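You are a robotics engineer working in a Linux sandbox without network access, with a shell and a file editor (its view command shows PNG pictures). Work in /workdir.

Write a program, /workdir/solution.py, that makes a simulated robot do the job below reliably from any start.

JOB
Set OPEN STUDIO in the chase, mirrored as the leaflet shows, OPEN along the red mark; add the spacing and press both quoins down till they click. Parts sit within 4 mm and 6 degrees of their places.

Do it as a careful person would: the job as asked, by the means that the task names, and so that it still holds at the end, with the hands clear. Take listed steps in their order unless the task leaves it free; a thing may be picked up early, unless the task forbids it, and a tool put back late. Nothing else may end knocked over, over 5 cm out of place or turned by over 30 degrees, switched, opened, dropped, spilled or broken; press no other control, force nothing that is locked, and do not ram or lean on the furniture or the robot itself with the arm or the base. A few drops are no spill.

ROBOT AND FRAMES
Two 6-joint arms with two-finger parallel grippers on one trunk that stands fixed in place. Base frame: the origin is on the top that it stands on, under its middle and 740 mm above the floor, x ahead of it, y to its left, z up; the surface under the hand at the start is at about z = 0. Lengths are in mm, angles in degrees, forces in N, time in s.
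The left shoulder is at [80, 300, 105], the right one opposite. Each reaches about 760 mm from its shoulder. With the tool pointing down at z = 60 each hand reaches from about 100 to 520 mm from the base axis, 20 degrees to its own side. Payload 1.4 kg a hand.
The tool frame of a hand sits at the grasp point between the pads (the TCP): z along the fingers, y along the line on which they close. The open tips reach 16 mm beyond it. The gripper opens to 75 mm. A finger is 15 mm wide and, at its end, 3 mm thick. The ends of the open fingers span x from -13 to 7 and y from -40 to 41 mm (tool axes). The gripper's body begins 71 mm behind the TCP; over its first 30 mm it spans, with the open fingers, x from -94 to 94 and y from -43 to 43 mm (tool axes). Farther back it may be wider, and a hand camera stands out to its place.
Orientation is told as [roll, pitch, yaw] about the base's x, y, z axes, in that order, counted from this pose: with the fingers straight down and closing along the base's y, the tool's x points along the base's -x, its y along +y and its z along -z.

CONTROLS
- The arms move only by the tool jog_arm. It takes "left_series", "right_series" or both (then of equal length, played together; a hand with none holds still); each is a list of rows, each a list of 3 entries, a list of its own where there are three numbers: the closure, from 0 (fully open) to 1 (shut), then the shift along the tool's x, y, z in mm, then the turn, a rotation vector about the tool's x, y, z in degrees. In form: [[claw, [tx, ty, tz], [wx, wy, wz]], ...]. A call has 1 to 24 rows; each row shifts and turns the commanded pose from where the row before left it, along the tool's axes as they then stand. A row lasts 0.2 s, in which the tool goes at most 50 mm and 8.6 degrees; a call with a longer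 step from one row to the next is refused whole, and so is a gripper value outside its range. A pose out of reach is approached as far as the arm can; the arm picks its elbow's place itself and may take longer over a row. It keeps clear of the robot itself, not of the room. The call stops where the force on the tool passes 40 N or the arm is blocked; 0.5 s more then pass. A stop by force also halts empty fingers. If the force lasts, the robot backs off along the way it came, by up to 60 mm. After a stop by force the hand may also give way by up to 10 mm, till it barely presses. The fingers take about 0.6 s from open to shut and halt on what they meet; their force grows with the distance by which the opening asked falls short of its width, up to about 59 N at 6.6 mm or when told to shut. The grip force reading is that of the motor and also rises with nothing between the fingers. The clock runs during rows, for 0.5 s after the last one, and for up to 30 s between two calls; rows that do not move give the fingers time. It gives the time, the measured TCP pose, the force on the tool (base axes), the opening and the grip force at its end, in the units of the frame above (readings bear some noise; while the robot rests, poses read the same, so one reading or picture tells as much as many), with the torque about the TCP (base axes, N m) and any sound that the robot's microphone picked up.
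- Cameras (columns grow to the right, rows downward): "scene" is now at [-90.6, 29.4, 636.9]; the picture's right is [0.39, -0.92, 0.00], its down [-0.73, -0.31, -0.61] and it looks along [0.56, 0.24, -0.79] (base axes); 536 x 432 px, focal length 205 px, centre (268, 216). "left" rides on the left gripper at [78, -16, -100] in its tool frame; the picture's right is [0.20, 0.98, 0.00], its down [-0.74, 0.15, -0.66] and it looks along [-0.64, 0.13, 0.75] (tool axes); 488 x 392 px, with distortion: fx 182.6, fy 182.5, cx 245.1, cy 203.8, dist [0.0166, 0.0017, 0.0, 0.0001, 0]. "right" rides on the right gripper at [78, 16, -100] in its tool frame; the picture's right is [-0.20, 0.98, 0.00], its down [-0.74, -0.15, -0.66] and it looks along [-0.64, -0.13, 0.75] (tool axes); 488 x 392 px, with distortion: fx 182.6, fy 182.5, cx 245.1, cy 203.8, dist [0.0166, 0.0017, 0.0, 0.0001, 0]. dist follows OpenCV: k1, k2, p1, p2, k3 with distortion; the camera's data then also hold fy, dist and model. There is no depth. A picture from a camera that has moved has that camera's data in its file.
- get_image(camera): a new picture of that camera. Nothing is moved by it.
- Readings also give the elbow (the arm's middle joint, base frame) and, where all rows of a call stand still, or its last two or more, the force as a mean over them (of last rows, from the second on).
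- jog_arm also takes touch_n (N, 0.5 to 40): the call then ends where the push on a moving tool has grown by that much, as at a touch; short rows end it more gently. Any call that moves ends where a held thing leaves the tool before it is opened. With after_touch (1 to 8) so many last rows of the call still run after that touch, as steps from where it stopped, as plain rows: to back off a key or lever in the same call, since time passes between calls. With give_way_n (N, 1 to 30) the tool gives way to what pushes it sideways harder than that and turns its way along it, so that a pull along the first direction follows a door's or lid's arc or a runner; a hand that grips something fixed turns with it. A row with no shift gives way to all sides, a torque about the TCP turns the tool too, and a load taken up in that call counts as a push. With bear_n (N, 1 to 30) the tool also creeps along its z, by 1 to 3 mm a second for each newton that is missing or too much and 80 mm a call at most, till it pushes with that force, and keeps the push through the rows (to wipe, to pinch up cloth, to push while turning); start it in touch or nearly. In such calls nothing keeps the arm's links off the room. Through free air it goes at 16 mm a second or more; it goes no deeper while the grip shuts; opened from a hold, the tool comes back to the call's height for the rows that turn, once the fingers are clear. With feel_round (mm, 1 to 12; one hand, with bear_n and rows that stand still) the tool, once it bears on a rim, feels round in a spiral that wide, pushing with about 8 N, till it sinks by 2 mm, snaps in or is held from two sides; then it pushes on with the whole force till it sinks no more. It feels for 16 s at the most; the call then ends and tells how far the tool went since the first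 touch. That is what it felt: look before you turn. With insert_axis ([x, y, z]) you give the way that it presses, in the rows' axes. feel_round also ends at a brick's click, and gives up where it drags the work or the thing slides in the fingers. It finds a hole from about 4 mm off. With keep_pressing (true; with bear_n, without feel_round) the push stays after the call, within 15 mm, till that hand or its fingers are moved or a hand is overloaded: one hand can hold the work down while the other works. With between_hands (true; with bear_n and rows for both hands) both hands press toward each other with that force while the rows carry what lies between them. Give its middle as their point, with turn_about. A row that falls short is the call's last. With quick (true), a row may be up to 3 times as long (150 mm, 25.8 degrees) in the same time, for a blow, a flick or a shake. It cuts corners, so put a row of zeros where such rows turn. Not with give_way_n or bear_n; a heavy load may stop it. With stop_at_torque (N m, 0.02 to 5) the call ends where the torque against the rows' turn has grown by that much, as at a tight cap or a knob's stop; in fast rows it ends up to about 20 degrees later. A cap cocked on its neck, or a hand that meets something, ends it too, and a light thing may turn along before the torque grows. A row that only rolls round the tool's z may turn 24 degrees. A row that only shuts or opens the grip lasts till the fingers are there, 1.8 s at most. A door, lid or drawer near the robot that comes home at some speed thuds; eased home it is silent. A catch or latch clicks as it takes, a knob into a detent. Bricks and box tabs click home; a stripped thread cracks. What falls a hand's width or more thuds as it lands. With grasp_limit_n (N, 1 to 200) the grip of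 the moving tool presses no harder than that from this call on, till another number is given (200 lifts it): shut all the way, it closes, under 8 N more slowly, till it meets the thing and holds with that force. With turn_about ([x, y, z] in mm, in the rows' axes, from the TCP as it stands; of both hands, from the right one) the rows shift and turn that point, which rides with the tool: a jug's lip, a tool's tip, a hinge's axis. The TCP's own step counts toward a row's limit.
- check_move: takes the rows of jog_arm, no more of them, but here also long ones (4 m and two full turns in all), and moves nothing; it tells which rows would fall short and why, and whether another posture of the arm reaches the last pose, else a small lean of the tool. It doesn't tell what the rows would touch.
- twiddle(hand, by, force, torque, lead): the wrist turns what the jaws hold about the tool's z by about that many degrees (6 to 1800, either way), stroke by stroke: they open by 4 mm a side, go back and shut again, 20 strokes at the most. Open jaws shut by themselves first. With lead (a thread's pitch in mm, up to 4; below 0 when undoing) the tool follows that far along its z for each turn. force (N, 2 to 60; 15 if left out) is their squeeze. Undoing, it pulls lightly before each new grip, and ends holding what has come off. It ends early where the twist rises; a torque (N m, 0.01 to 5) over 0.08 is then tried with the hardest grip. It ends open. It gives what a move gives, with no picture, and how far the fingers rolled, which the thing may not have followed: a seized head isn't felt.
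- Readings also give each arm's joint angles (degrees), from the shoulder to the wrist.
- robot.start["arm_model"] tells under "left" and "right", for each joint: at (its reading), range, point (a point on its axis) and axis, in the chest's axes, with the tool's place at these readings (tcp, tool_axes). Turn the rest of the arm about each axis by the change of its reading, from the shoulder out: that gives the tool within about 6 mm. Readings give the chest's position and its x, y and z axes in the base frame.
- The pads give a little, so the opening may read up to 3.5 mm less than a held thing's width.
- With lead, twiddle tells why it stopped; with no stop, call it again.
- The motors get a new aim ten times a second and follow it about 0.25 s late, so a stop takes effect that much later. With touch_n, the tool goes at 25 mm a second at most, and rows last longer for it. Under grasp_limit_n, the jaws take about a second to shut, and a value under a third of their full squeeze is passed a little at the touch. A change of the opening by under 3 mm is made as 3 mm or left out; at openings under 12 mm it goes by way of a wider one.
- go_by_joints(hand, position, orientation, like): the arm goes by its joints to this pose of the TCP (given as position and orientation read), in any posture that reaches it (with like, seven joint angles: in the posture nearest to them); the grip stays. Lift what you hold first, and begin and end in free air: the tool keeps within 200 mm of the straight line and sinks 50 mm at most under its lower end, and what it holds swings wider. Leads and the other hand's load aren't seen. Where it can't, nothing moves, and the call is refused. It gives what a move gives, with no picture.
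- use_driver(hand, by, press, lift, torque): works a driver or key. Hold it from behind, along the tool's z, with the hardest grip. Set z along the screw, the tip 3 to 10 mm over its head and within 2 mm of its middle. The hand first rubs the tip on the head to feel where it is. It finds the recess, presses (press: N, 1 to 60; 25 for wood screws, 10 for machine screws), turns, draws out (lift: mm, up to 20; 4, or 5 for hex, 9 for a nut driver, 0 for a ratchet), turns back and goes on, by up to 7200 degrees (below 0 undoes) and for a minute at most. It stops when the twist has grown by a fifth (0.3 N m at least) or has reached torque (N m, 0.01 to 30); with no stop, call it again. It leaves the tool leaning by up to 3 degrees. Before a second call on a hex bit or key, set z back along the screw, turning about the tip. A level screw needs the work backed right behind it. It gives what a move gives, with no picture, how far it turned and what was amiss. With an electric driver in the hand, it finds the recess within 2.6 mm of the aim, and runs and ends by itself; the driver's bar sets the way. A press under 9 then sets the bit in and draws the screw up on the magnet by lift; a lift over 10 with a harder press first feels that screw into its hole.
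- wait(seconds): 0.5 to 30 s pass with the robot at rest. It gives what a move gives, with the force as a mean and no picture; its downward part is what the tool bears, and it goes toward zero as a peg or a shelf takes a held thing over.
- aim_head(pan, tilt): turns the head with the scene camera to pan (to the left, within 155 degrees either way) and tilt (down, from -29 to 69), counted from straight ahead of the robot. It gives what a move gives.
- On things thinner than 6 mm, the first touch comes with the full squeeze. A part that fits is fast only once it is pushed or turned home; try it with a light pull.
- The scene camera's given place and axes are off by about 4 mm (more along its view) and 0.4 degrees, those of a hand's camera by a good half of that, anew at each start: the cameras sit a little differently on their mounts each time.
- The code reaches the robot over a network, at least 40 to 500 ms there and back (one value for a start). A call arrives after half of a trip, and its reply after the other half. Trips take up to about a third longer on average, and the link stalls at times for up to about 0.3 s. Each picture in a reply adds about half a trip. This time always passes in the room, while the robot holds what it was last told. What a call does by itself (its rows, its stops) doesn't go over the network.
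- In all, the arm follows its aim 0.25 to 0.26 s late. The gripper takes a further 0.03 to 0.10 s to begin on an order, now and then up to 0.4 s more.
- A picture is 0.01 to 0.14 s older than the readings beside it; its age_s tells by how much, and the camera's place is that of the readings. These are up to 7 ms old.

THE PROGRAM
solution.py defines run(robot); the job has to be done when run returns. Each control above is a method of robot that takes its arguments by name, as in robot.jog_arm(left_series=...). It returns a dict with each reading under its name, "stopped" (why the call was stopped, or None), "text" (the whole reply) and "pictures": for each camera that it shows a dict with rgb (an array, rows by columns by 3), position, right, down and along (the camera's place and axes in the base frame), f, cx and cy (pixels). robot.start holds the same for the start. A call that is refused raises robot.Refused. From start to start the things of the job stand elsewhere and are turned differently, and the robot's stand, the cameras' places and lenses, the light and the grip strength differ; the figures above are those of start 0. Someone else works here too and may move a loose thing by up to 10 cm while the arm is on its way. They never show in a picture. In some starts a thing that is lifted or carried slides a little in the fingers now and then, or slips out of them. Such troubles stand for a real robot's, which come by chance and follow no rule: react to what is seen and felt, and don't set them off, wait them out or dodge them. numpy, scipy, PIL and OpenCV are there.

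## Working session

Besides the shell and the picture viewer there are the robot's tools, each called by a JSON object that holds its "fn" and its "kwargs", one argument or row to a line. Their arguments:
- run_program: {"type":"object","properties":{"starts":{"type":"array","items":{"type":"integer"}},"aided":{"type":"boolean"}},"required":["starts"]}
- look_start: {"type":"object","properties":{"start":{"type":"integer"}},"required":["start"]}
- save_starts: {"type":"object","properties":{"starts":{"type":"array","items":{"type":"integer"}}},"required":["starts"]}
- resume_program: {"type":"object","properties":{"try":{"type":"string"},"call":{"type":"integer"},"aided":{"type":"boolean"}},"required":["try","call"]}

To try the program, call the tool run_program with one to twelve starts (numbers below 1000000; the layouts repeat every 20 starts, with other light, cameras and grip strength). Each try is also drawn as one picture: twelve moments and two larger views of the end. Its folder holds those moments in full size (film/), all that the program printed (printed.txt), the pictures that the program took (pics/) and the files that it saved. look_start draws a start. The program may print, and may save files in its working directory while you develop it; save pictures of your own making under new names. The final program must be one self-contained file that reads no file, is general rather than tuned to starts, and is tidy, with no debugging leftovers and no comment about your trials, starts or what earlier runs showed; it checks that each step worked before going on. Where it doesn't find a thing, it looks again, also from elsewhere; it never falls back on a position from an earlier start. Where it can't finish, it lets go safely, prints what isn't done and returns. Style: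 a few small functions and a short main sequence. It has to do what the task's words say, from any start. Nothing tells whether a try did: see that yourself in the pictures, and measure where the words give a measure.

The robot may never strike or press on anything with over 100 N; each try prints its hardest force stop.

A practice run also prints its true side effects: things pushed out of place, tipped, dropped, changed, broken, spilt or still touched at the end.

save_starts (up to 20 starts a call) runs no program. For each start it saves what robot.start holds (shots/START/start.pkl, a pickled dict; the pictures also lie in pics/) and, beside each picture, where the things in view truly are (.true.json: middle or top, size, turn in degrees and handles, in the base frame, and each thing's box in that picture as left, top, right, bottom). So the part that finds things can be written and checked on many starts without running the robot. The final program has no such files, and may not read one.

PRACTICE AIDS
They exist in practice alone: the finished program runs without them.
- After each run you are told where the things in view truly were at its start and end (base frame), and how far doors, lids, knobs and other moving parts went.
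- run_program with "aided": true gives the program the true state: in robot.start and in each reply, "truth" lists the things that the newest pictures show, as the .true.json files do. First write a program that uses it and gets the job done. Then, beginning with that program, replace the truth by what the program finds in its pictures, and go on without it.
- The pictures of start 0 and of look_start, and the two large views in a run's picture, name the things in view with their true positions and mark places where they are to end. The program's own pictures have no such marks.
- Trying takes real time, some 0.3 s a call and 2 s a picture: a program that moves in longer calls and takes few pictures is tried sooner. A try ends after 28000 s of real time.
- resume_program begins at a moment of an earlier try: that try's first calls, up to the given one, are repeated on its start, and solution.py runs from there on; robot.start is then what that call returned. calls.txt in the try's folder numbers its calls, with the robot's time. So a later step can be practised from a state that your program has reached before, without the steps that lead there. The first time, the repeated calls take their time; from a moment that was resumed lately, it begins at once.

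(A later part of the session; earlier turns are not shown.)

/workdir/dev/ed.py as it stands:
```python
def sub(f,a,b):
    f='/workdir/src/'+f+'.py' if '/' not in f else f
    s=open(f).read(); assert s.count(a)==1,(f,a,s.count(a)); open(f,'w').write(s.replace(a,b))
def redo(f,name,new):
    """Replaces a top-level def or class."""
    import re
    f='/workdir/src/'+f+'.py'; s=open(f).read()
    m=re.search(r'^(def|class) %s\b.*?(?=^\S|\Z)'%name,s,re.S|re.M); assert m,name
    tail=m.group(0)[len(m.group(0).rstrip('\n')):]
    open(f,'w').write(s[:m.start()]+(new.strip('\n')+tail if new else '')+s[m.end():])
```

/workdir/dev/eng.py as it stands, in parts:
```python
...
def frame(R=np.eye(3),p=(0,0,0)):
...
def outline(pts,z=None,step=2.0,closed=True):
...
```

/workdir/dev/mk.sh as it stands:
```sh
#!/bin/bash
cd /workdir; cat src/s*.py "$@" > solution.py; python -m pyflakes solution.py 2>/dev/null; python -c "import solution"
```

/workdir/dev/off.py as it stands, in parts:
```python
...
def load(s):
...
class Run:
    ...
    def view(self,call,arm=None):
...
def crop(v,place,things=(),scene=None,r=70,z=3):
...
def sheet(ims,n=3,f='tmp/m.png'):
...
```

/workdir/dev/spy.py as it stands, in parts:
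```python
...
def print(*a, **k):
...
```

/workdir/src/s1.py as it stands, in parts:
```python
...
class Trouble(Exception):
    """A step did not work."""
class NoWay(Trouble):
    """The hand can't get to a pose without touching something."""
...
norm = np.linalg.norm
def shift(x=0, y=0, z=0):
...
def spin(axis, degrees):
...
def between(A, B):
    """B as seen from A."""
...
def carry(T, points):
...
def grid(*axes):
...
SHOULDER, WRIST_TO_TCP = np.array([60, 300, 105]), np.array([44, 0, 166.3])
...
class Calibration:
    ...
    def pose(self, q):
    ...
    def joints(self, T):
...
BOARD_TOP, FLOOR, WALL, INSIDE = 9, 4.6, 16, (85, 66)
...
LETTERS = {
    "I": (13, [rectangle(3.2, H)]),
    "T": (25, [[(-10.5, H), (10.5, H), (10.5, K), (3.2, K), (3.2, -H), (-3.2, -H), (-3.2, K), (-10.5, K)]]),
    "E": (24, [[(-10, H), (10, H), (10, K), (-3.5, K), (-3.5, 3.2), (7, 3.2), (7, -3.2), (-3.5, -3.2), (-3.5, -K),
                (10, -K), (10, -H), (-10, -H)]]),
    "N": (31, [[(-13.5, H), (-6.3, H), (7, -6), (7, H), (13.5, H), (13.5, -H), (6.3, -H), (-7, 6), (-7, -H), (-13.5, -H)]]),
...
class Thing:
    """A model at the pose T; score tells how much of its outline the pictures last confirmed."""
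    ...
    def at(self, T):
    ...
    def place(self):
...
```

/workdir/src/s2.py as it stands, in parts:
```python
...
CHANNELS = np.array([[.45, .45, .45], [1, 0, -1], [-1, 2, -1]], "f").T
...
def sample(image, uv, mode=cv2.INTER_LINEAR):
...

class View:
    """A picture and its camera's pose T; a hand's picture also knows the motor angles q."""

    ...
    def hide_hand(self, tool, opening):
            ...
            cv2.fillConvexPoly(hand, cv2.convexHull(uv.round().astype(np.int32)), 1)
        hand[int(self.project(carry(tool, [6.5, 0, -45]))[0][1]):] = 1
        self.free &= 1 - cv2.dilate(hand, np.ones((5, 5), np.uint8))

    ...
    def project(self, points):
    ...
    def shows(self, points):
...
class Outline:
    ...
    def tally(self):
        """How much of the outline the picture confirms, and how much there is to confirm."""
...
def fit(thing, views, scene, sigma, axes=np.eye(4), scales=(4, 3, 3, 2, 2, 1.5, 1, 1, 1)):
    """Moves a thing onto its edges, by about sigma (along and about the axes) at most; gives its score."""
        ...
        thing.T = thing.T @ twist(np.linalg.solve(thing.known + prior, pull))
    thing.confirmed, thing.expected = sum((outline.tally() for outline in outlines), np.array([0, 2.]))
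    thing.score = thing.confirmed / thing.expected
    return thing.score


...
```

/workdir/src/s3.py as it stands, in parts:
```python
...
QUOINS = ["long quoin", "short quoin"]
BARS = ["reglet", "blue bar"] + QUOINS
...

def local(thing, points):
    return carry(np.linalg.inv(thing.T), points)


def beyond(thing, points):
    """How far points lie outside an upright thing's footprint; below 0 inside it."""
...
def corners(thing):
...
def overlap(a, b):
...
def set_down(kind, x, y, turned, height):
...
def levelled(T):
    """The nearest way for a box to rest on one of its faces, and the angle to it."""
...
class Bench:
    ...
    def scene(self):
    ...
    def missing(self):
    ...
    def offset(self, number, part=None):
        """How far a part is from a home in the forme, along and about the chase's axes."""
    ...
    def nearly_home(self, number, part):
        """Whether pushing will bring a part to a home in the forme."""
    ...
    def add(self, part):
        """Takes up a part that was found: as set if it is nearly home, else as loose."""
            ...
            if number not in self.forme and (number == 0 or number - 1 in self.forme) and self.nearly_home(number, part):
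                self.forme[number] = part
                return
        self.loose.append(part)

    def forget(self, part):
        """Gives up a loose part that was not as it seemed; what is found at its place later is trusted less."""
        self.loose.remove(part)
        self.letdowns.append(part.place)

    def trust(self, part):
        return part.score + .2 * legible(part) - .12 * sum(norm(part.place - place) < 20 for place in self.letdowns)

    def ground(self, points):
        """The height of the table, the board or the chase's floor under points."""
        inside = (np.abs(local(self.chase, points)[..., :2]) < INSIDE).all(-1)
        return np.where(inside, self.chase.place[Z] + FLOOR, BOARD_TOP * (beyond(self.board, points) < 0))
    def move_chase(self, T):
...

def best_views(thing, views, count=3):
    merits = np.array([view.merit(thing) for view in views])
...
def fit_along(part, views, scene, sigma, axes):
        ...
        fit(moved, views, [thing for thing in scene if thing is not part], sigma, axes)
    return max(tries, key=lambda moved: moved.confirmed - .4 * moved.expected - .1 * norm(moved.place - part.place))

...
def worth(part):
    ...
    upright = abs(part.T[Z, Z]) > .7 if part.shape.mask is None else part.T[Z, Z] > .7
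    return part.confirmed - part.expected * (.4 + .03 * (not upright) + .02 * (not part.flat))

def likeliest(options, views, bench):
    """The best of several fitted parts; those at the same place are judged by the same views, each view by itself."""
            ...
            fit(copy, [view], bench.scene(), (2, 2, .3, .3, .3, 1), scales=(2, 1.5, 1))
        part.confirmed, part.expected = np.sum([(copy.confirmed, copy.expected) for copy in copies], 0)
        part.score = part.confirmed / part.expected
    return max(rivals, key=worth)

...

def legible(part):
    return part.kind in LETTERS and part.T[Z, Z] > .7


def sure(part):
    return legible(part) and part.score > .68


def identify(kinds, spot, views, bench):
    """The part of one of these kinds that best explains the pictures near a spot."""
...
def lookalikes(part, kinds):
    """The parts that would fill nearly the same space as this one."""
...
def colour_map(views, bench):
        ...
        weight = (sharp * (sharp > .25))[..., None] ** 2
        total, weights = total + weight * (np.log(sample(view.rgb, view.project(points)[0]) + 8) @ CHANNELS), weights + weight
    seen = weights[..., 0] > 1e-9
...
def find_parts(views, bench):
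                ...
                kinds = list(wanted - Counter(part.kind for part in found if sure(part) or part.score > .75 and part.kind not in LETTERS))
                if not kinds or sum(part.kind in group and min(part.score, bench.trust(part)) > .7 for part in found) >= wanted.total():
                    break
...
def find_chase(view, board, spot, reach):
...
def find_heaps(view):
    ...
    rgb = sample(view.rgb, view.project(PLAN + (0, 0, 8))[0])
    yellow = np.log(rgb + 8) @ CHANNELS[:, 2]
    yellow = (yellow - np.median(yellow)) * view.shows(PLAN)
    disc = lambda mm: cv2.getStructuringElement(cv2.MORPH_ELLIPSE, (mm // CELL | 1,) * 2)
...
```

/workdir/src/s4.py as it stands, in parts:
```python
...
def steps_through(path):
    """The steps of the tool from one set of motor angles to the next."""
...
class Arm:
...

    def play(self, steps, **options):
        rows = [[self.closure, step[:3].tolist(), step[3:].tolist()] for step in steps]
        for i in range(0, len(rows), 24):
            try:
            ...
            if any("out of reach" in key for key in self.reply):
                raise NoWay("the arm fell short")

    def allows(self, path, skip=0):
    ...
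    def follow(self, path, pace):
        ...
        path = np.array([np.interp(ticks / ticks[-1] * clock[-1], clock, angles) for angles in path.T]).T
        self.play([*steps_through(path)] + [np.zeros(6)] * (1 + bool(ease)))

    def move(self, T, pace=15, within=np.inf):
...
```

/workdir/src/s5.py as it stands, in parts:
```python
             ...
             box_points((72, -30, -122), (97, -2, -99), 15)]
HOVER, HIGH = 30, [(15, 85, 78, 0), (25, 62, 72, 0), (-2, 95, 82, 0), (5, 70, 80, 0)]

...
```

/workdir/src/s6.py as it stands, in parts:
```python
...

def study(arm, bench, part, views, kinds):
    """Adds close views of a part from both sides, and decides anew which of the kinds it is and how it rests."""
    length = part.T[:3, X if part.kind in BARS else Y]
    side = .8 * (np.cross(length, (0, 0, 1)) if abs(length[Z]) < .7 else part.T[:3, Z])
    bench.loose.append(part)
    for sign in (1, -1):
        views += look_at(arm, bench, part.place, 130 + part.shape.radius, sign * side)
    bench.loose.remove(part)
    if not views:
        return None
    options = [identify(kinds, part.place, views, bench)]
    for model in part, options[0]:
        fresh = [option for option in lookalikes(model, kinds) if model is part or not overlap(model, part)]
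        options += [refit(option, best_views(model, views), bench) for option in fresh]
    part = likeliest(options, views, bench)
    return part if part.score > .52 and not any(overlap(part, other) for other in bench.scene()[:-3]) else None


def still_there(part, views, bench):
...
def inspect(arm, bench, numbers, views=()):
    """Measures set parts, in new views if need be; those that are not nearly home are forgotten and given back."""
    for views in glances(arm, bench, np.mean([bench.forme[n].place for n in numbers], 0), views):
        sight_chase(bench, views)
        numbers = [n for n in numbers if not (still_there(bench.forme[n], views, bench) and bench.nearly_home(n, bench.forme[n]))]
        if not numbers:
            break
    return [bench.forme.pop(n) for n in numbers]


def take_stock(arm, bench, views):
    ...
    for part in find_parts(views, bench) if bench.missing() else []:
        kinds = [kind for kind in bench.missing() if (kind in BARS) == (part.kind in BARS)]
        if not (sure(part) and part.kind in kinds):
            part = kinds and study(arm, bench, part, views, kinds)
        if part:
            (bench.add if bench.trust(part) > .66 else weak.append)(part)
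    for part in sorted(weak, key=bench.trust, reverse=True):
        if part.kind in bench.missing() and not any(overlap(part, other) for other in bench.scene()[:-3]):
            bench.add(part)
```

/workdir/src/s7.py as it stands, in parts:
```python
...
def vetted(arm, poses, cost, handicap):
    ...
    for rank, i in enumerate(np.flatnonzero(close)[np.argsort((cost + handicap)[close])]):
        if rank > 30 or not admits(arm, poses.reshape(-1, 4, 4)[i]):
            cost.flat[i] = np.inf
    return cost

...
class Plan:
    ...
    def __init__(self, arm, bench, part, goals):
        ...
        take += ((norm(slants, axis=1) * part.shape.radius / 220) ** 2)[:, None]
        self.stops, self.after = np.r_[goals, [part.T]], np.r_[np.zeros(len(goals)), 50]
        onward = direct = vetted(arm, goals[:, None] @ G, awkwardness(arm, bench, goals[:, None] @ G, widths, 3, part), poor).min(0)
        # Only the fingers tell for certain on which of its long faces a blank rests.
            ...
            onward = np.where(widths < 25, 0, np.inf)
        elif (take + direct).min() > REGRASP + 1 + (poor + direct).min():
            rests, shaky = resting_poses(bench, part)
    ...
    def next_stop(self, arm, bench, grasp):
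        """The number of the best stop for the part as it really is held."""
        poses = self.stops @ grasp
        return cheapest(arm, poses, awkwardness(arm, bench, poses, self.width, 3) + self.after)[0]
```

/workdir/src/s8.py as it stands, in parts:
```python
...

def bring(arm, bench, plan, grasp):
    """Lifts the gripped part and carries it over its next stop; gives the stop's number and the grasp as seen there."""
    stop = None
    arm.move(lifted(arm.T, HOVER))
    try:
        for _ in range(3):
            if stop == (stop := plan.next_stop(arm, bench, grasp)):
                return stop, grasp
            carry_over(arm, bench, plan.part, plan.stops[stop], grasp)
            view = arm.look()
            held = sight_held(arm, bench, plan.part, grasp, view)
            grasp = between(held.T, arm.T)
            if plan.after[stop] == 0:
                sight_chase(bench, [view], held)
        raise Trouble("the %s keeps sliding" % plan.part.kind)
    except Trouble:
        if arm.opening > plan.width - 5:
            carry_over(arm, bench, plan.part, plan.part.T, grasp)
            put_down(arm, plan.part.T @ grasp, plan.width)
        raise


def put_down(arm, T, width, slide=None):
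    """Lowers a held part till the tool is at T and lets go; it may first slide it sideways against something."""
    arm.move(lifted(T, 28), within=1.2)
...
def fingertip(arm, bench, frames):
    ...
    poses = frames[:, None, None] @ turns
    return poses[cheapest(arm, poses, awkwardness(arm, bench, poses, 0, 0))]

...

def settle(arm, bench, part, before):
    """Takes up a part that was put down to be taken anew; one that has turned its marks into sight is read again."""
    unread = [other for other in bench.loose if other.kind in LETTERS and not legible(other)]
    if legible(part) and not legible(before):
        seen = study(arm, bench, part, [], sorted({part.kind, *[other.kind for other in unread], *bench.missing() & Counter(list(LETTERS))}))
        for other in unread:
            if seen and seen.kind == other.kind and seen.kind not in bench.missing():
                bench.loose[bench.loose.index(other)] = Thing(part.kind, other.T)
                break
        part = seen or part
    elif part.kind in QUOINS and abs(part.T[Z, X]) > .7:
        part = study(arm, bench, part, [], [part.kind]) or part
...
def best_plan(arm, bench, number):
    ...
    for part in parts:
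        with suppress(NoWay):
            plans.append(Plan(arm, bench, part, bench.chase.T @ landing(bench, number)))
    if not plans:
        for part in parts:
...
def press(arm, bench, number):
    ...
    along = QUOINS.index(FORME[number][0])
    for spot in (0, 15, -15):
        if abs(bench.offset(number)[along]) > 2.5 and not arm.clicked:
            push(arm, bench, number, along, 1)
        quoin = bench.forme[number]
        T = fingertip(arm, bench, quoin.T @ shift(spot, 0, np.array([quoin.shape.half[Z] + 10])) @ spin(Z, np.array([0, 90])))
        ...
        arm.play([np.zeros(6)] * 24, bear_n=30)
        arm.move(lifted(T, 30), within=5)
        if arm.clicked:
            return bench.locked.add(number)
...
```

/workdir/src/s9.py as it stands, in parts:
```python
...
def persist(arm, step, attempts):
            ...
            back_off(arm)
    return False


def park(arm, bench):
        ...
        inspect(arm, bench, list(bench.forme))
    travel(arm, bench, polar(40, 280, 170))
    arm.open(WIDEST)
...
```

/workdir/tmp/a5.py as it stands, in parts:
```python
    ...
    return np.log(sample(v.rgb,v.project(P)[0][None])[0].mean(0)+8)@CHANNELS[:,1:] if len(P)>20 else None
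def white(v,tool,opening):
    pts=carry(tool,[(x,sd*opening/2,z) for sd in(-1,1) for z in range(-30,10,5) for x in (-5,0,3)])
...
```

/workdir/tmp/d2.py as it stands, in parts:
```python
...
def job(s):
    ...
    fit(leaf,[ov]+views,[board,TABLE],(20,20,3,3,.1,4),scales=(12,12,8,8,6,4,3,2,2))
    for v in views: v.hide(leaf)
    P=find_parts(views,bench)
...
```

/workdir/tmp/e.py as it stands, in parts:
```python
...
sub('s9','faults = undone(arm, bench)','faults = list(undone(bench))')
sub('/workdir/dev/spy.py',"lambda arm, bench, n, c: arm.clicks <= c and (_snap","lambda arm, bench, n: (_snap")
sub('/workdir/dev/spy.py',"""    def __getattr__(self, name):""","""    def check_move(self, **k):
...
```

```bash
cd /workdir; cp -r src src_v2; cat > tmp/e1.py <<'E'
import sys; sys.path.insert(0,'dev')
from ed import *
# ---- colours
sub('s2','''class View:
''','''def tints(rgb):
    """Lightness, warmth and yellowness on a scale on which the light only shifts them."""
    return np.log(rgb + 8) @ CHANNELS


class View:
''')
sub('s2','''        hand[int(self.project''','''        self.grey = np.median(tints(self.rgb[hand > 0]), 0)
        hand[int(self.project''')
sub('s3','''(np.log(sample(view.rgb, view.project(points)[0]) + 8) @ CHANNELS), weights''','''tints(sample(view.rgb, view.project(points)[0])), weights''')
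sub('s3','''    yellow = np.log(rgb + 8) @ CHANNELS[:, 2]
''','''    yellow = tints(rgb)[..., 2]
''')
sub('s3','''def best_views(''','''# The least and the most warmth and yellowness that a part shows against the grey of the fingers.
HUES = {"blank": ((.2, -.1), (.55, 0)), "reglet": ((-.15, .02), (.45, .25)), "blue bar": ((-1.5, -.2), (-.3, .2)),
        **dict.fromkeys(QUOINS, ((0, .07), (.72, .52))), **dict.fromkeys(LETTERS, ((.1, .04), (.68, .34)))}


def best_views(''')
redo('s3','refit','''
def stain(part, view):
    """How much the colour in a part's place speaks against it."""
    points = carry(part.T, grid(*[np.linspace(-.7, .7, 6)] * 3).reshape(-1, 3) * part.shape.half)
    if view.shows(points).sum() < 20:
        return 0
    hue = (tints(sample(view.rgb, view.project(points[view.shows(points)])[0]).mean(0)) - view.grey)[1:]
    return min(np.abs(hue - np.clip(hue, *HUES[part.kind])) @ (1, 4), .2)


def refit(part, views, bench):
    """Fits a loose part freely, then again as resting flat if it nearly does."""
    fit(part, views, bench.scene(), (6, 6, 2.5, 6, 6, 8))
    turned, angle = levelled(part.T)
    flat = set_down(part.kind, *part.place[:2], turned, bench.ground(part.place))
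    part.flat = angle < (9 if part.kind not in BARS or abs(turned[Z, X]) > .5 else 3.5) and abs(flat.place[Z] - part.place[Z]) < 4
    if part.flat or np.ptp(bench.ground(corners(part))) == 0 and beyond(bench.chase, corners(part)).min() > 3:
        flat.flat = True
        if fit(flat, views, bench.scene(), (3, 3, .1, .2, .2, 4), scales=(3, 2, 2, 1.5, 1, 1)) > part.score - .1 or part.flat:
            part = flat
    part.score -= np.mean([stain(part, view) for view in views])
    return part
''')
sub('s3','''    return part.confirmed - part.expected * (.4 + .03''','''    return part.expected * (part.score - .48 - .03''')
sub('s3','''(not upright) + .02 * (not part.flat))''','''(not upright) - .02 * (not part.flat))''')
sub('s3','''        part.confirmed, part.expected = np.sum([(copy.confirmed, copy.expected) for copy in copies], 0)
        part.score = part.confirmed / part.expected
''','''        part.expected = sum(copy.expected for copy in copies)
        part.score = sum(copy.expected * (copy.score - stain(copy, view)) for copy, view in zip(copies, views)) / part.expected
''')
sub('s3','''moved.confirmed - .4 * moved.expected - .1''','''moved.expected * (moved.score - .4) - .1''')
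sub('s2','''    thing.confirmed, thing.expected = sum((outline.tally() for outline in outlines), np.array([0, 2.]))
    thing.score = thing.confirmed / thing.expected
''','''    confirmed, thing.expected = sum((outline.tally() for outline in outlines), np.array([0, 2.]))
    thing.score = confirmed / thing.expected
''')
# ---- names of letters
sub('s3','''def legible(part):
    return part.kind in LETTERS and part.T[Z, Z] > .7


def sure(part):
    return legible(part) and part.score > .68


''','''def sure(part):
    return legible(part) and part.score > .74


''')
sub('s3','''def local(thing''','''def legible(part):
    return part.kind in LETTERS and part.T[Z, Z] > .7


def unread(part):
    return part.kind in LETTERS and not legible(part)


def local(thing''')
sub('s3','''                self.forme[number] = part
                return
        self.loose.append(part)
''','''                self.forme[number] = part
                break
        else:
            self.loose.append(part)
        self.rename()

    def rename(self):
        """Gives the letters that have not been read the names that are left over, going by their widths."""
        hidden = sorted(filter(unread, self.loose), key=self.trust, reverse=True)
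        self.loose = [part for part in self.loose if part not in hidden]
        for part in hidden:
            kinds = [kind for kind in self.missing() if kind in LETTERS] or [part.kind]
            kind = min(kinds, key=lambda kind: abs(LETTERS[kind][0] - LETTERS[part.kind][0]))
            self.loose.append(part if kind == part.kind else Thing(kind, part.T))
''')
sub('s3','''sum(part.kind in group and min(part.score, bench.trust(part)) > .7 for part in found)''','''sum(part.kind in group and not unread(part) and min(part.score, bench.trust(part)) > .7 for part in found)''')
redo('s6','study','''
def study(arm, bench, part, views, kinds):
    """Adds close views of a part from both sides, and decides anew which of the kinds it is and how it rests."""
    length = part.T[:3, X if part.kind in BARS else Y]
    side = .8 * (np.cross(length, (0, 0, 1)) if abs(length[Z]) < .7 else part.T[:3, Z])
    bench.loose.append(part)
    close = [view for sign in (1, -1) for view in look_at(arm, bench, part.place, 130 + part.shape.radius, sign * side)]
    bench.loose.remove(part)
    if not close:
        return None
    views += close
    options = [identify(kinds, part.place, views, bench)]
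    for model in part, options[0]:
        fresh = [option for option in lookalikes(model, kinds) if model is part or not overlap(model, part)]
        options += [refit(option, best_views(model, views), bench) for option in fresh]
    part = likeliest(options, views, bench)
    return part if part.score > .5 and not any(overlap(part, other) for other in bench.scene()[:-3]) else None
''')
redo('s6','sight_chase','''
def rocked(bench):
    """The chase's other way to rest if it overhangs the board: tipped over the edge down to the table, or level again."""
    edges = bench.board.T @ spin(Z, np.arange(0, 360, 90)) @ shift(bench.board.shape.half[[X, Y, X, Y]], 0, BOARD_TOP / 2)
    edge = max(edges, key=lambda edge: between(edge, bench.chase.T)[X, 3])
    chase = bench.chase.at(between(edge, bench.chase.T))
    if chase.place[X] > -40:
        tilt, tipped = np.degrees(np.arcsin([chase.T[X, Z], BOARD_TOP / corners(chase)[:, X].max()]))
        yield edge @ spin(Y, tipped * (tilt < tipped / 2) - tilt) @ chase.T


def sight_chase(bench, views, *held):
    """Whether the views show the chase; they then correct its place, and with it the forme's."""
    seen = [bench.chase.at(T) for T in (bench.chase.T, *rocked(bench))]
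    for chase in seen:
        fit(chase, best_views(bench.chase, views), [*held, *bench.scene()[:-3], bench.board], (4, 4, .06, .03, .03, 3))
    chase = max(seen, key=lambda chase: chase.score + .03 * (chase is seen[0]))
    if chase.score > .4:
        bench.move_chase(chase.T)
    return chase.score > .4
''')
sub('s6','''        sight_chase(bench, views)
        numbers = [n for n in numbers if not (still_there(bench.forme[n], views, bench) and bench.nearly_home(n, bench.forme[n]))]
        if not numbers:
            break
    return [bench.forme.pop(n) for n in numbers]
''','''        if sight_chase(bench, views):
            found = True
            numbers = [n for n in numbers if not (still_there(bench.forme[n], views, bench) and bench.nearly_home(n, bench.forme[n]))]
        if not numbers:
            break
    if not found:
        raise Trouble("the chase is not where it was")
    return [bench.forme.pop(n) for n in numbers]
''')
sub('s6','''are forgotten and given back."""
''','''are forgotten and given back."""
    found = False
''')
sub('s6','''    try:
        sight_chase(bench, views)
    except Trouble:
        bench.move_chase(find_chase(best_views(bench.chase, views)[0], bench.board, bench.chase.place, 130).T)
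        sight_chase(bench, views)
''','''    if not sight_chase(bench, views):
        chase = find_chase(best_views(bench.chase, views)[0], bench.board, bench.chase.place, 130)
        if chase.score < .45:
            raise Trouble("the chase is missing")
        bench.move_chase(chase.T)
''')
sub('s6','''        kinds = [kind for kind in bench.missing() if (kind in BARS) == (part.kind in BARS)]
        if not (sure(part) and part.kind in kinds):
            part = kinds and study(arm, bench, part, views, kinds)
''','''        kinds = [kind for kind in bench.missing() if (kind in BARS) == (part.kind in BARS)]
        if not (sure(part) and part.kind in kinds):
            part = kinds and study(arm, bench, part, views, sorted({*kinds, *[*LETTERS] * (not LETTERS.keys().isdisjoint(kinds))}))
''')
sub('s6','''        if part.kind in bench.missing() and not any(''','''        if (part.kind in bench.missing() or unread(part) and bench.missing().keys() & LETTERS) and not any(''')
redo('s8','settle','''
def settle(arm, bench, part, before):
    """Takes up a part that was put down to be taken anew; one that has turned its marks into sight is read again."""
    if legible(part) and unread(before):
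        part = study(arm, bench, part, [], list(LETTERS))
        if not part:
            raise Trouble("the %s is not where it was put" % before.kind)
    elif part.kind in QUOINS and abs(part.T[Z, X]) > .7:
        part = study(arm, bench, part, [], [part.kind]) or part
    bench.add(part)
''')
sub('s8','''        if plan.after[stop] == 0:
                sight_chase(bench, [view], held)
''','''        if plan.after[stop] == 0 and not sight_chase(bench, [view], held):
                raise Trouble("the chase is not where it was")
''')
E
python tmp/e1.py && dev/mk.sh
```

```text
(no output)
```

```bash
cd /workdir; cat > tmp/e2.py <<'E'
import sys; sys.path.insert(0,'dev')
from ed import *
sub('s4','''    def play(self, steps, **options):
''','''    def play(self, steps, **options):
        """Whether the arm went through all the steps without falling short."""
''')
sub('s4','''                raise NoWay("the arm fell short")
''','''                return False
        return True
''')
sub('s4','''        self.play([*steps_through(path)] + [np.zeros(6)] * (1 + bool(ease)))
''','''        arrived = self.play([*steps_through(path)] + [np.zeros(6)] * (1 + bool(ease)))
        if not arrived and norm(steps_through(np.array([self.q, path[-1]]))) > 10:
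            raise NoWay("the arm fell short")
''')
redo('s5','admits','''
def admits(arm, T, margin):
    """Whether the robot would let the hand come in to a pose and lift from it, with a margin toward its own body."""
    inward = [shift(*(post - T[:2, 3]) * margin / norm(post - T[:2, 3])) @ T for post in (SHOULDER[:2], 0)]
    end = arm.calibration.joints(np.array([hover(T), T @ shift(z=-25), *inward, T, lifted(T, HOVER)]))
    stops = [arm.q, *[np.r_[max(q[0], -55), HIGH[0], q[5]] for q in (arm.q, end[0])], end[0]]
    return arm.allows(np.concatenate([np.linspace(a, b, 7)[1:] for a, b in zip(stops, stops[1:])] + [end[1:]]), 17)
''')
redo('s5','cheapest','''
def cheapest(arm, poses, cost, margins=MARGINS):
    """The index of the cheapest pose that the robot admits, with the widest of the margins that leaves any."""
    for margin, i in itertools.product(margins, np.argsort(cost, axis=None)[:60]):
        index = np.unravel_index(i, cost.shape)
        if cost[index] < np.inf and admits(arm, poses[index], margin):
            return index
    raise NoWay("no room for the hand")
''')
sub('s5','''HOVER, HIGH = 30, [''','''HOVER, MARGINS, HIGH = 30, (12, 4), [''')
sub('s7','''        if rank > 30 or not admits(arm, poses.reshape(-1, 4, 4)[i]):
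            cost.flat[i] = np.inf
''','''        margins = (margin for margin in MARGINS if rank < 30 and admits(arm, poses.reshape(-1, 4, 4)[i], margin))
        cost.flat[i] += (MARGINS[0] - next(margins, -np.inf)) / 3
''')
sub('s7','''        self.stops, self.after = np.r_[goals, [part.T]], np.r_[np.zeros(len(goals)), 50]
''','''        # A letter goes into the chase only after it has been read.
        self.stops, self.after = np.r_[goals, [part.T]], np.r_[np.full(len(goals), np.inf if unread(part) else 0), 50]
''')
sub('s7','''        elif (take + direct).min() > REGRASP + 1 + (poor + direct).min():''','''        elif unread(part) or (take + direct).min() > REGRASP + 1 + (poor + direct).min():''')
sub('s7','''            for _ in range(3):
                after = REGRASP + shaky + (handling + poor + onward).min(1)
                onward = np.minimum(direct, (handling + after[:, None]).min(0))
''','''            leaving, onward = np.where((rests[:, Z, Z, None] < .7) & unread(part), np.inf, direct), np.inf
            for _ in range(3):
                after = REGRASP + shaky + (handling + poor + np.minimum(leaving, onward)).min(1)
                onward = (handling + after[:, None]).min(0)
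            onward = np.minimum(onward, direct + self.after[0])
''')
sub('s7','''        """The number of the best stop for the part as it really is held."""
        poses = self.stops @ grasp
        return cheapest(arm, poses, awkwardness(arm, bench, poses, self.width, 3) + self.after)[0]
''','''        """The number of the best stop for the part as it really is held, and how far above it to let go."""
        rises = np.array([[0], [2], [5]])
        poses = lifted(self.stops @ grasp, rises)
        rise, stop = cheapest(arm, poses, awkwardness(arm, bench, poses, self.width, 1) + self.after + rises / 2, [2])
        return stop, rises[rise, 0]
''')
redo('s8','bring','''
def bring(arm, bench, plan, grasp):
    """Lifts the gripped part and carries it over its next stop; gives the stop's number and the tool's pose in its frame."""
    reached = None
    with suppress(NoWay):
        arm.move(lifted(arm.T, HOVER))
    try:
        for _ in range(4):
            stop, rise = plan.next_stop(arm, bench, grasp)
            if stop == reached:
                return stop, between(plan.stops[stop], lifted(plan.stops[stop] @ grasp, rise))
            carry_over(arm, bench, plan.part, plan.stops[stop], grasp)
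            reached, view = stop, arm.look()
            held = sight_held(arm, bench, plan.part, grasp, view)
            grasp = between(held.T, arm.T)
            if plan.after[stop] == 0 and not sight_chase(bench, [view], held):
                raise Trouble("the chase is not where it was")
        raise Trouble("the %s keeps sliding" % plan.part.kind)
    except Trouble:
        if arm.opening > plan.width - 5:
            carry_over(arm, bench, plan.part, plan.part.T, grasp)
            put_down(arm, plan.part.T @ grasp, plan.width)
        raise
''')
sub('s8','''    for spot in (0, 15, -15):
        if abs(bench.offset(number)[along]) > 2.5 and not arm.clicked:
            push(arm, bench, number, along, 1)
''','''    for spot, tolerance, overshoot in (0, 4, 2), (15, 1.5, 3), (-15, 1.5, 5):
        if abs(bench.offset(number)[along]) > tolerance and not arm.clicked:
            with suppress(NoWay):
                push(arm, bench, number, along, overshoot)
''')
sub('s8','''        arm.move(lifted(T, 30), within=5)
''','''        with suppress(NoWay):
            arm.move(lifted(T, 30), within=5)
''')
sub('s9','''polar(40, 280, 170))''','''arm.calibration.pose(np.r_[40, HIGH[0], 0]))''')
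sub('/workdir/dev/spy.py',"""'stop', r[0], 'after""","""'stop', r[0], 'after""") if False else None
E
python tmp/e2.py && dev/mk.sh; cat tmp/p1.py | head -30; (timeout 560 python tmp/d2.py 2>&1 | cut -c1-330)
```

```text
exec(open('/workdir/dev/off.py').read())
def job(s):
    arm,b0,ov,views,T=pickle.load(open(f'tmp/cal{s}.pkl','rb')); P=pickle.load(open(f'tmp/parts{s}.pkl','rb'))
    bench=Bench(Replay(s)); arm.robot=Replay(s); arm.closure=0; bench.chase=chase=Thing("chase",b0.chase.T); bench.board=board=Thing("board",b0.board.T)
    bench.leaflet=leaf=find_leaflet(ov,board); bench.heap=find_heaps(ov)
    for p in P:
        if p.kind in bench.missing() and p.score>.56: bench.loose.append(p.at(p.T))
    o='%d: '%s; t0=time.time()
    for n,(k,u,v) in enumerate(FORME):
        try: pl=best_plan(arm,bench,n)
        except Trouble as e: pl=None; o+=' (%s)'%e
        if pl:
            bench.loose.remove(pl.part)
            if pl.cost<np.inf:
                st=pl.next_stop(arm,bench,pl.grasp)
                o+=' %s %.1f%s%s'%(k.split()[0],pl.cost,'R' if pl.after[st] else '','s%d'%(2*(pl.spare-SPARE)) if pl.spare>SPARE else '')
            else: o+=' %s INF %s t%.0f'%(k,pl.part.place,tilt(pl.part.T))
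        bench.forme[n]=Thing(k,chase.T@(shift(0,-END_GAP)if k not in QUOINS else np.eye(4))@home(n))
        if k not in QUOINS and FORME[n+1][2]!=v:
            for m in range(n+1):
                if FORME[m][2]==v: bench.forme[m].T=chase.T@home(m)
    print(o,'%.0fs'%(time.time()-t0),flush=True)
if __name__=='__main__':
    with Pool(2) as p: p.map(job,[int(a) for a in sys.argv[1:]] or NEW,1)
multiprocessing.pool.RemoteTraceback: 
"""
Traceback (most recent call last):
  File "/workdir/tmp/d2.py", line 8, in job
    P=find_parts(views,bench)
  File "/workdir/src/s3.py", line 342, in find_parts
    part = identify(kinds, spot, views, bench)
  File "/workdir/src/s3.py", line 268, in identify
    tried += [refit(option, best_views(option, views), bench) for option in picked]
              ~~~~~^^^^^^^^^^^^^^^^^^^^^^^^^^^^^^^^^^^^^^^^^^
  File "/workdir/src/s3.py", line 211, in refit
    part.score -= np.mean([stain(part, view) for view in views])
                           ~~~~~^^^^^^^^^^^^
  File "/workdir/src/s3.py", line 197, in stain
    hue = (tints(sample(view.rgb, view.project(points[view.shows(points)])[0]).mean(0)) - view.grey)[1:]
                                                                                          ^^^^^^^^^
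AttributeError: 'View' object has no attribute 'grey'
"""

The above exception was the direct cause of the following exception:

Traceback (most recent call last):
  File "/workdir/tmp/d2.py", line 21, in <module>
    with Pool(2) as p: p.map(job,[int(a) for a in sys.argv[1:]] or NEW,1)
                       ~~~~~^^^^^^^^^^^^^^^^^^^^^^^^^^^^^^^^^^^^^^^^^^^^^
AttributeError: 'View' object has no attribute 'grey'
```

```bash
cd /workdir; sed -i 's/    for v in views: v.hide(leaf)/    for v in views: v.hide_hand(v.T@np.linalg.inv(arm.mount),75); v.hide(leaf)/' tmp/d2.py
python - <<'E'
s=open('/workdir/tmp/a5.py').read()
a=s.index('def white'); b=s.index('S={}')
s=s[:a]+"def white(v,tool,o):\n    v.hide_hand(tool,o); return v.grey[1:]\n"+s[b:]
open('/workdir/tmp/a5.py','w').write(s)
E
python tmp/a5.py | grep -v "^   "; (timeout 500 python tmp/d2.py 2>&1 | cut -c1-330)
```

```text
FALSE blank 3 min [0.15 0.01] 5% [0.15 0.01] med [0.19 0.02] 95% [0.28 0.04] max [0.29 0.04]
FALSE eglet 5 min [-0.05  0.01] 5% [-0.04  0.02] med [0.71 0.46] 95% [0.82 0.57] max [0.84 0.59]
FALSE letter0 9 min [0.82 0.46] 5% [0.82 0.47] med [0.93 0.56] 95% [0.97 0.57] max [0.99 0.57]
FALSE quoin 7 min [0.45 0.26] 5% [0.55 0.35] med [0.84 0.56] 95% [0.93 0.61] max [0.93 0.61]
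blank 20 min [ 0.26 -0.03] 5% [ 0.29 -0.03] med [ 0.36 -0.02] 95% [0.43 0.  ] max [0.45 0.02]
e bar 10 min [-0.72 -0.04] 5% [-0.71 -0.02] med [-0.61  0.02] 95% [-0.54  0.08] max [-0.53  0.08]
eglet 11 min [-0.03  0.01] 5% [0.01 0.02] med [0.2  0.09] 95% [0.26 0.14] max [0.27 0.15]
letter0 4 min [0.23 0.13] 5% [0.24 0.14] med [0.37 0.2 ] 95% [0.49 0.23] max [0.5  0.23]
letter1 96 min [0.22 0.05] 5% [0.29 0.08] med [0.41 0.13] 95% [0.54 0.18] max [0.58 0.22]
quoin 16 min [0.15 0.1 ] 5% [0.16 0.14] med [0.32 0.2 ] 95% [0.61 0.46] max [0.67 0.48]
2 51s good 15 min 0.59  D as N:70 e[-1  2  2] t89/90; FALSE:blank:56[701 315   9]
0 85s good 14 min 0.61  P as E:84 e[ 3  1 -2] t179/90; MISS:short quoin[107.0, 79.0, 17.0] t90
3 56s good 14 min 0.59  U as E:72 e[ 2  3 -3] t179/90; FALSE:short quoin:85[101 186   8]
6 56s good 14 min 0.70  blank as blank:85 e[ 2  2 -1] t0/90; FALSE:short quoin:68[110 152  13]
5 87s good 15 min 0.66  FALSE:short quoin:53[118 161  13] FALSE:blank:53[666 347   9]
9 52s good 15 min 0.76  FALSE:short quoin:69[115 170   8]
8 87s good 13 min 0.75  E as D:68 e[-2  2  2] t90/90; MISS:long quoin[149.0, 77.0, 20.0] t0 FALSE:short quoin:60[137 172   8] FALSE:reglet:56[134  62  18]
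14 37s good 15 min 0.75  FALSE:short quoin:71[112 144   8]
10 87s good 16 min 0.64 
19 37s good 14 min 0.76  long quoin as reglet:74 e[-15 -12  -1] t99/0; FALSE:short quoin:82[161 153  17]
```

```bash
cd /workdir; python - <<'E'
import sys; sys.path.insert(0,'dev')
from ed import *
sub('s3','"reglet": ((-.15, .02), (.45, .25))','"reglet": ((-.15, -.01), (.45, .25))')
sub('s3','((0, .07), (.72, .52))','((-.15, -.01), (.72, .52))')
E
cat > tmp/a8.py <<'E'
exec(open('/workdir/dev/off.py').read())
ims=[]
for s in (8,19,0):
    arm,b0,ov,views,T=pickle.load(open(f'tmp/cal{s}.pkl','rb')); P=pickle.load(open(f'tmp/parts{s}.pkl','rb'))
    P=[Thing(p.kind,p.T) for p in P if p.kind in BARS]; q=Thing('long quoin',shift(140,90,18))
    for v in best_views(q,views,2): ims.append(crop(v,q.place,P,r=80,z=2))
    print(s,[(kind(t),t['centre'],t['tilt']) for t in T if kind(t) in BARS])
sheet(ims,2)
E
python tmp/a8.py
```

```text
8 [('reglet', [229.0, -30.0, 18.0], 0), ('blue bar', [180.0, 47.0, 18.0], 0), ('long quoin', [149.0, 77.0, 20.0], 0)]
19 [('reglet', [262.0, -69.0, 18.0], 0), ('blue bar', [180.0, 47.0, 18.0], 0), ('long quoin', [149.0, 77.0, 20.0], 0)]
0 [('reglet', [209.0, 17.0, 18.0], 0), ('blue bar', [180.0, 47.0, 18.0], 0), ('long quoin', [149.0, 77.0, 20.0], 0), ('short quoin', [107.0, 79.0, 17.0], 90)]
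```

View /workdir/tmp/m.png

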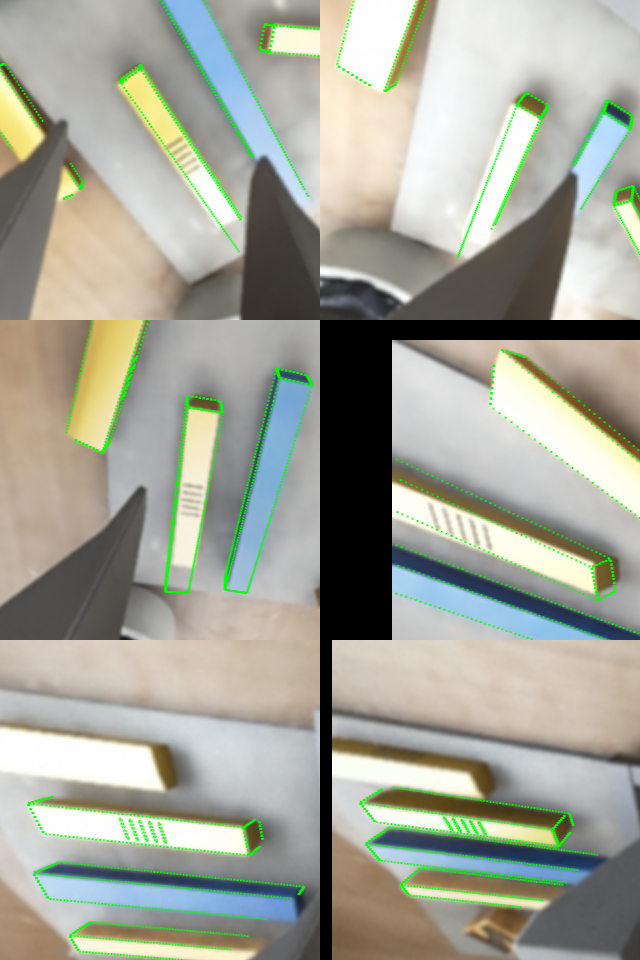

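```bash
cd /workdir; sed -i 's/st=pl.next_stop(arm,bench,pl.grasp)/st=pl.next_stop(arm,bench,pl.grasp)[0]/' tmp/p1.py; timeout 400 python tmp/p1.py 2 0 3 19 2>&1 | cut -c1-300; dev/mk.sh dev/spy.py
```

```text
0:  blank 0.2 O 0.7 (the P is missing) E 0.6 N 0.9 blank 0.2R reglet 2.7 S 1.4 T 1.4 U 3.3s10 D 3.1 I 12.2s10 O 1.4 blue 2.7 long 1.6 (the short quoin is missing) 15s
2:  blank 0.2 O 1.2 P 7.2R E 2.3 N 1.1 blank 0.8R reglet 30.5R S 1.4 T 2.4 U 9.0R (the D is missing) I 4.0 O 2.8 blue 3.2 long 15.1R short 21.3R 26s
3:  blank 0.8 O 1.7 P 8.1R E 1.7 N 3.8 blank 1.0R reglet 2.8 S 1.4 T 6.5R (the U is missing) D 2.4 I 1.9 O 4.3 blue 2.8 long 1.6 short 15.4R 25s
19:  blank 0.2 O 1.0 P 8.3R E 4.8 N 0.9 blank 1.0R reglet 2.9 S 1.5 T 1.6 U 1.6 D 5.9R I 3.9s10 O 7.6 blue 2.7 (the long quoin is missing) short 23.7Rs10 30s
```

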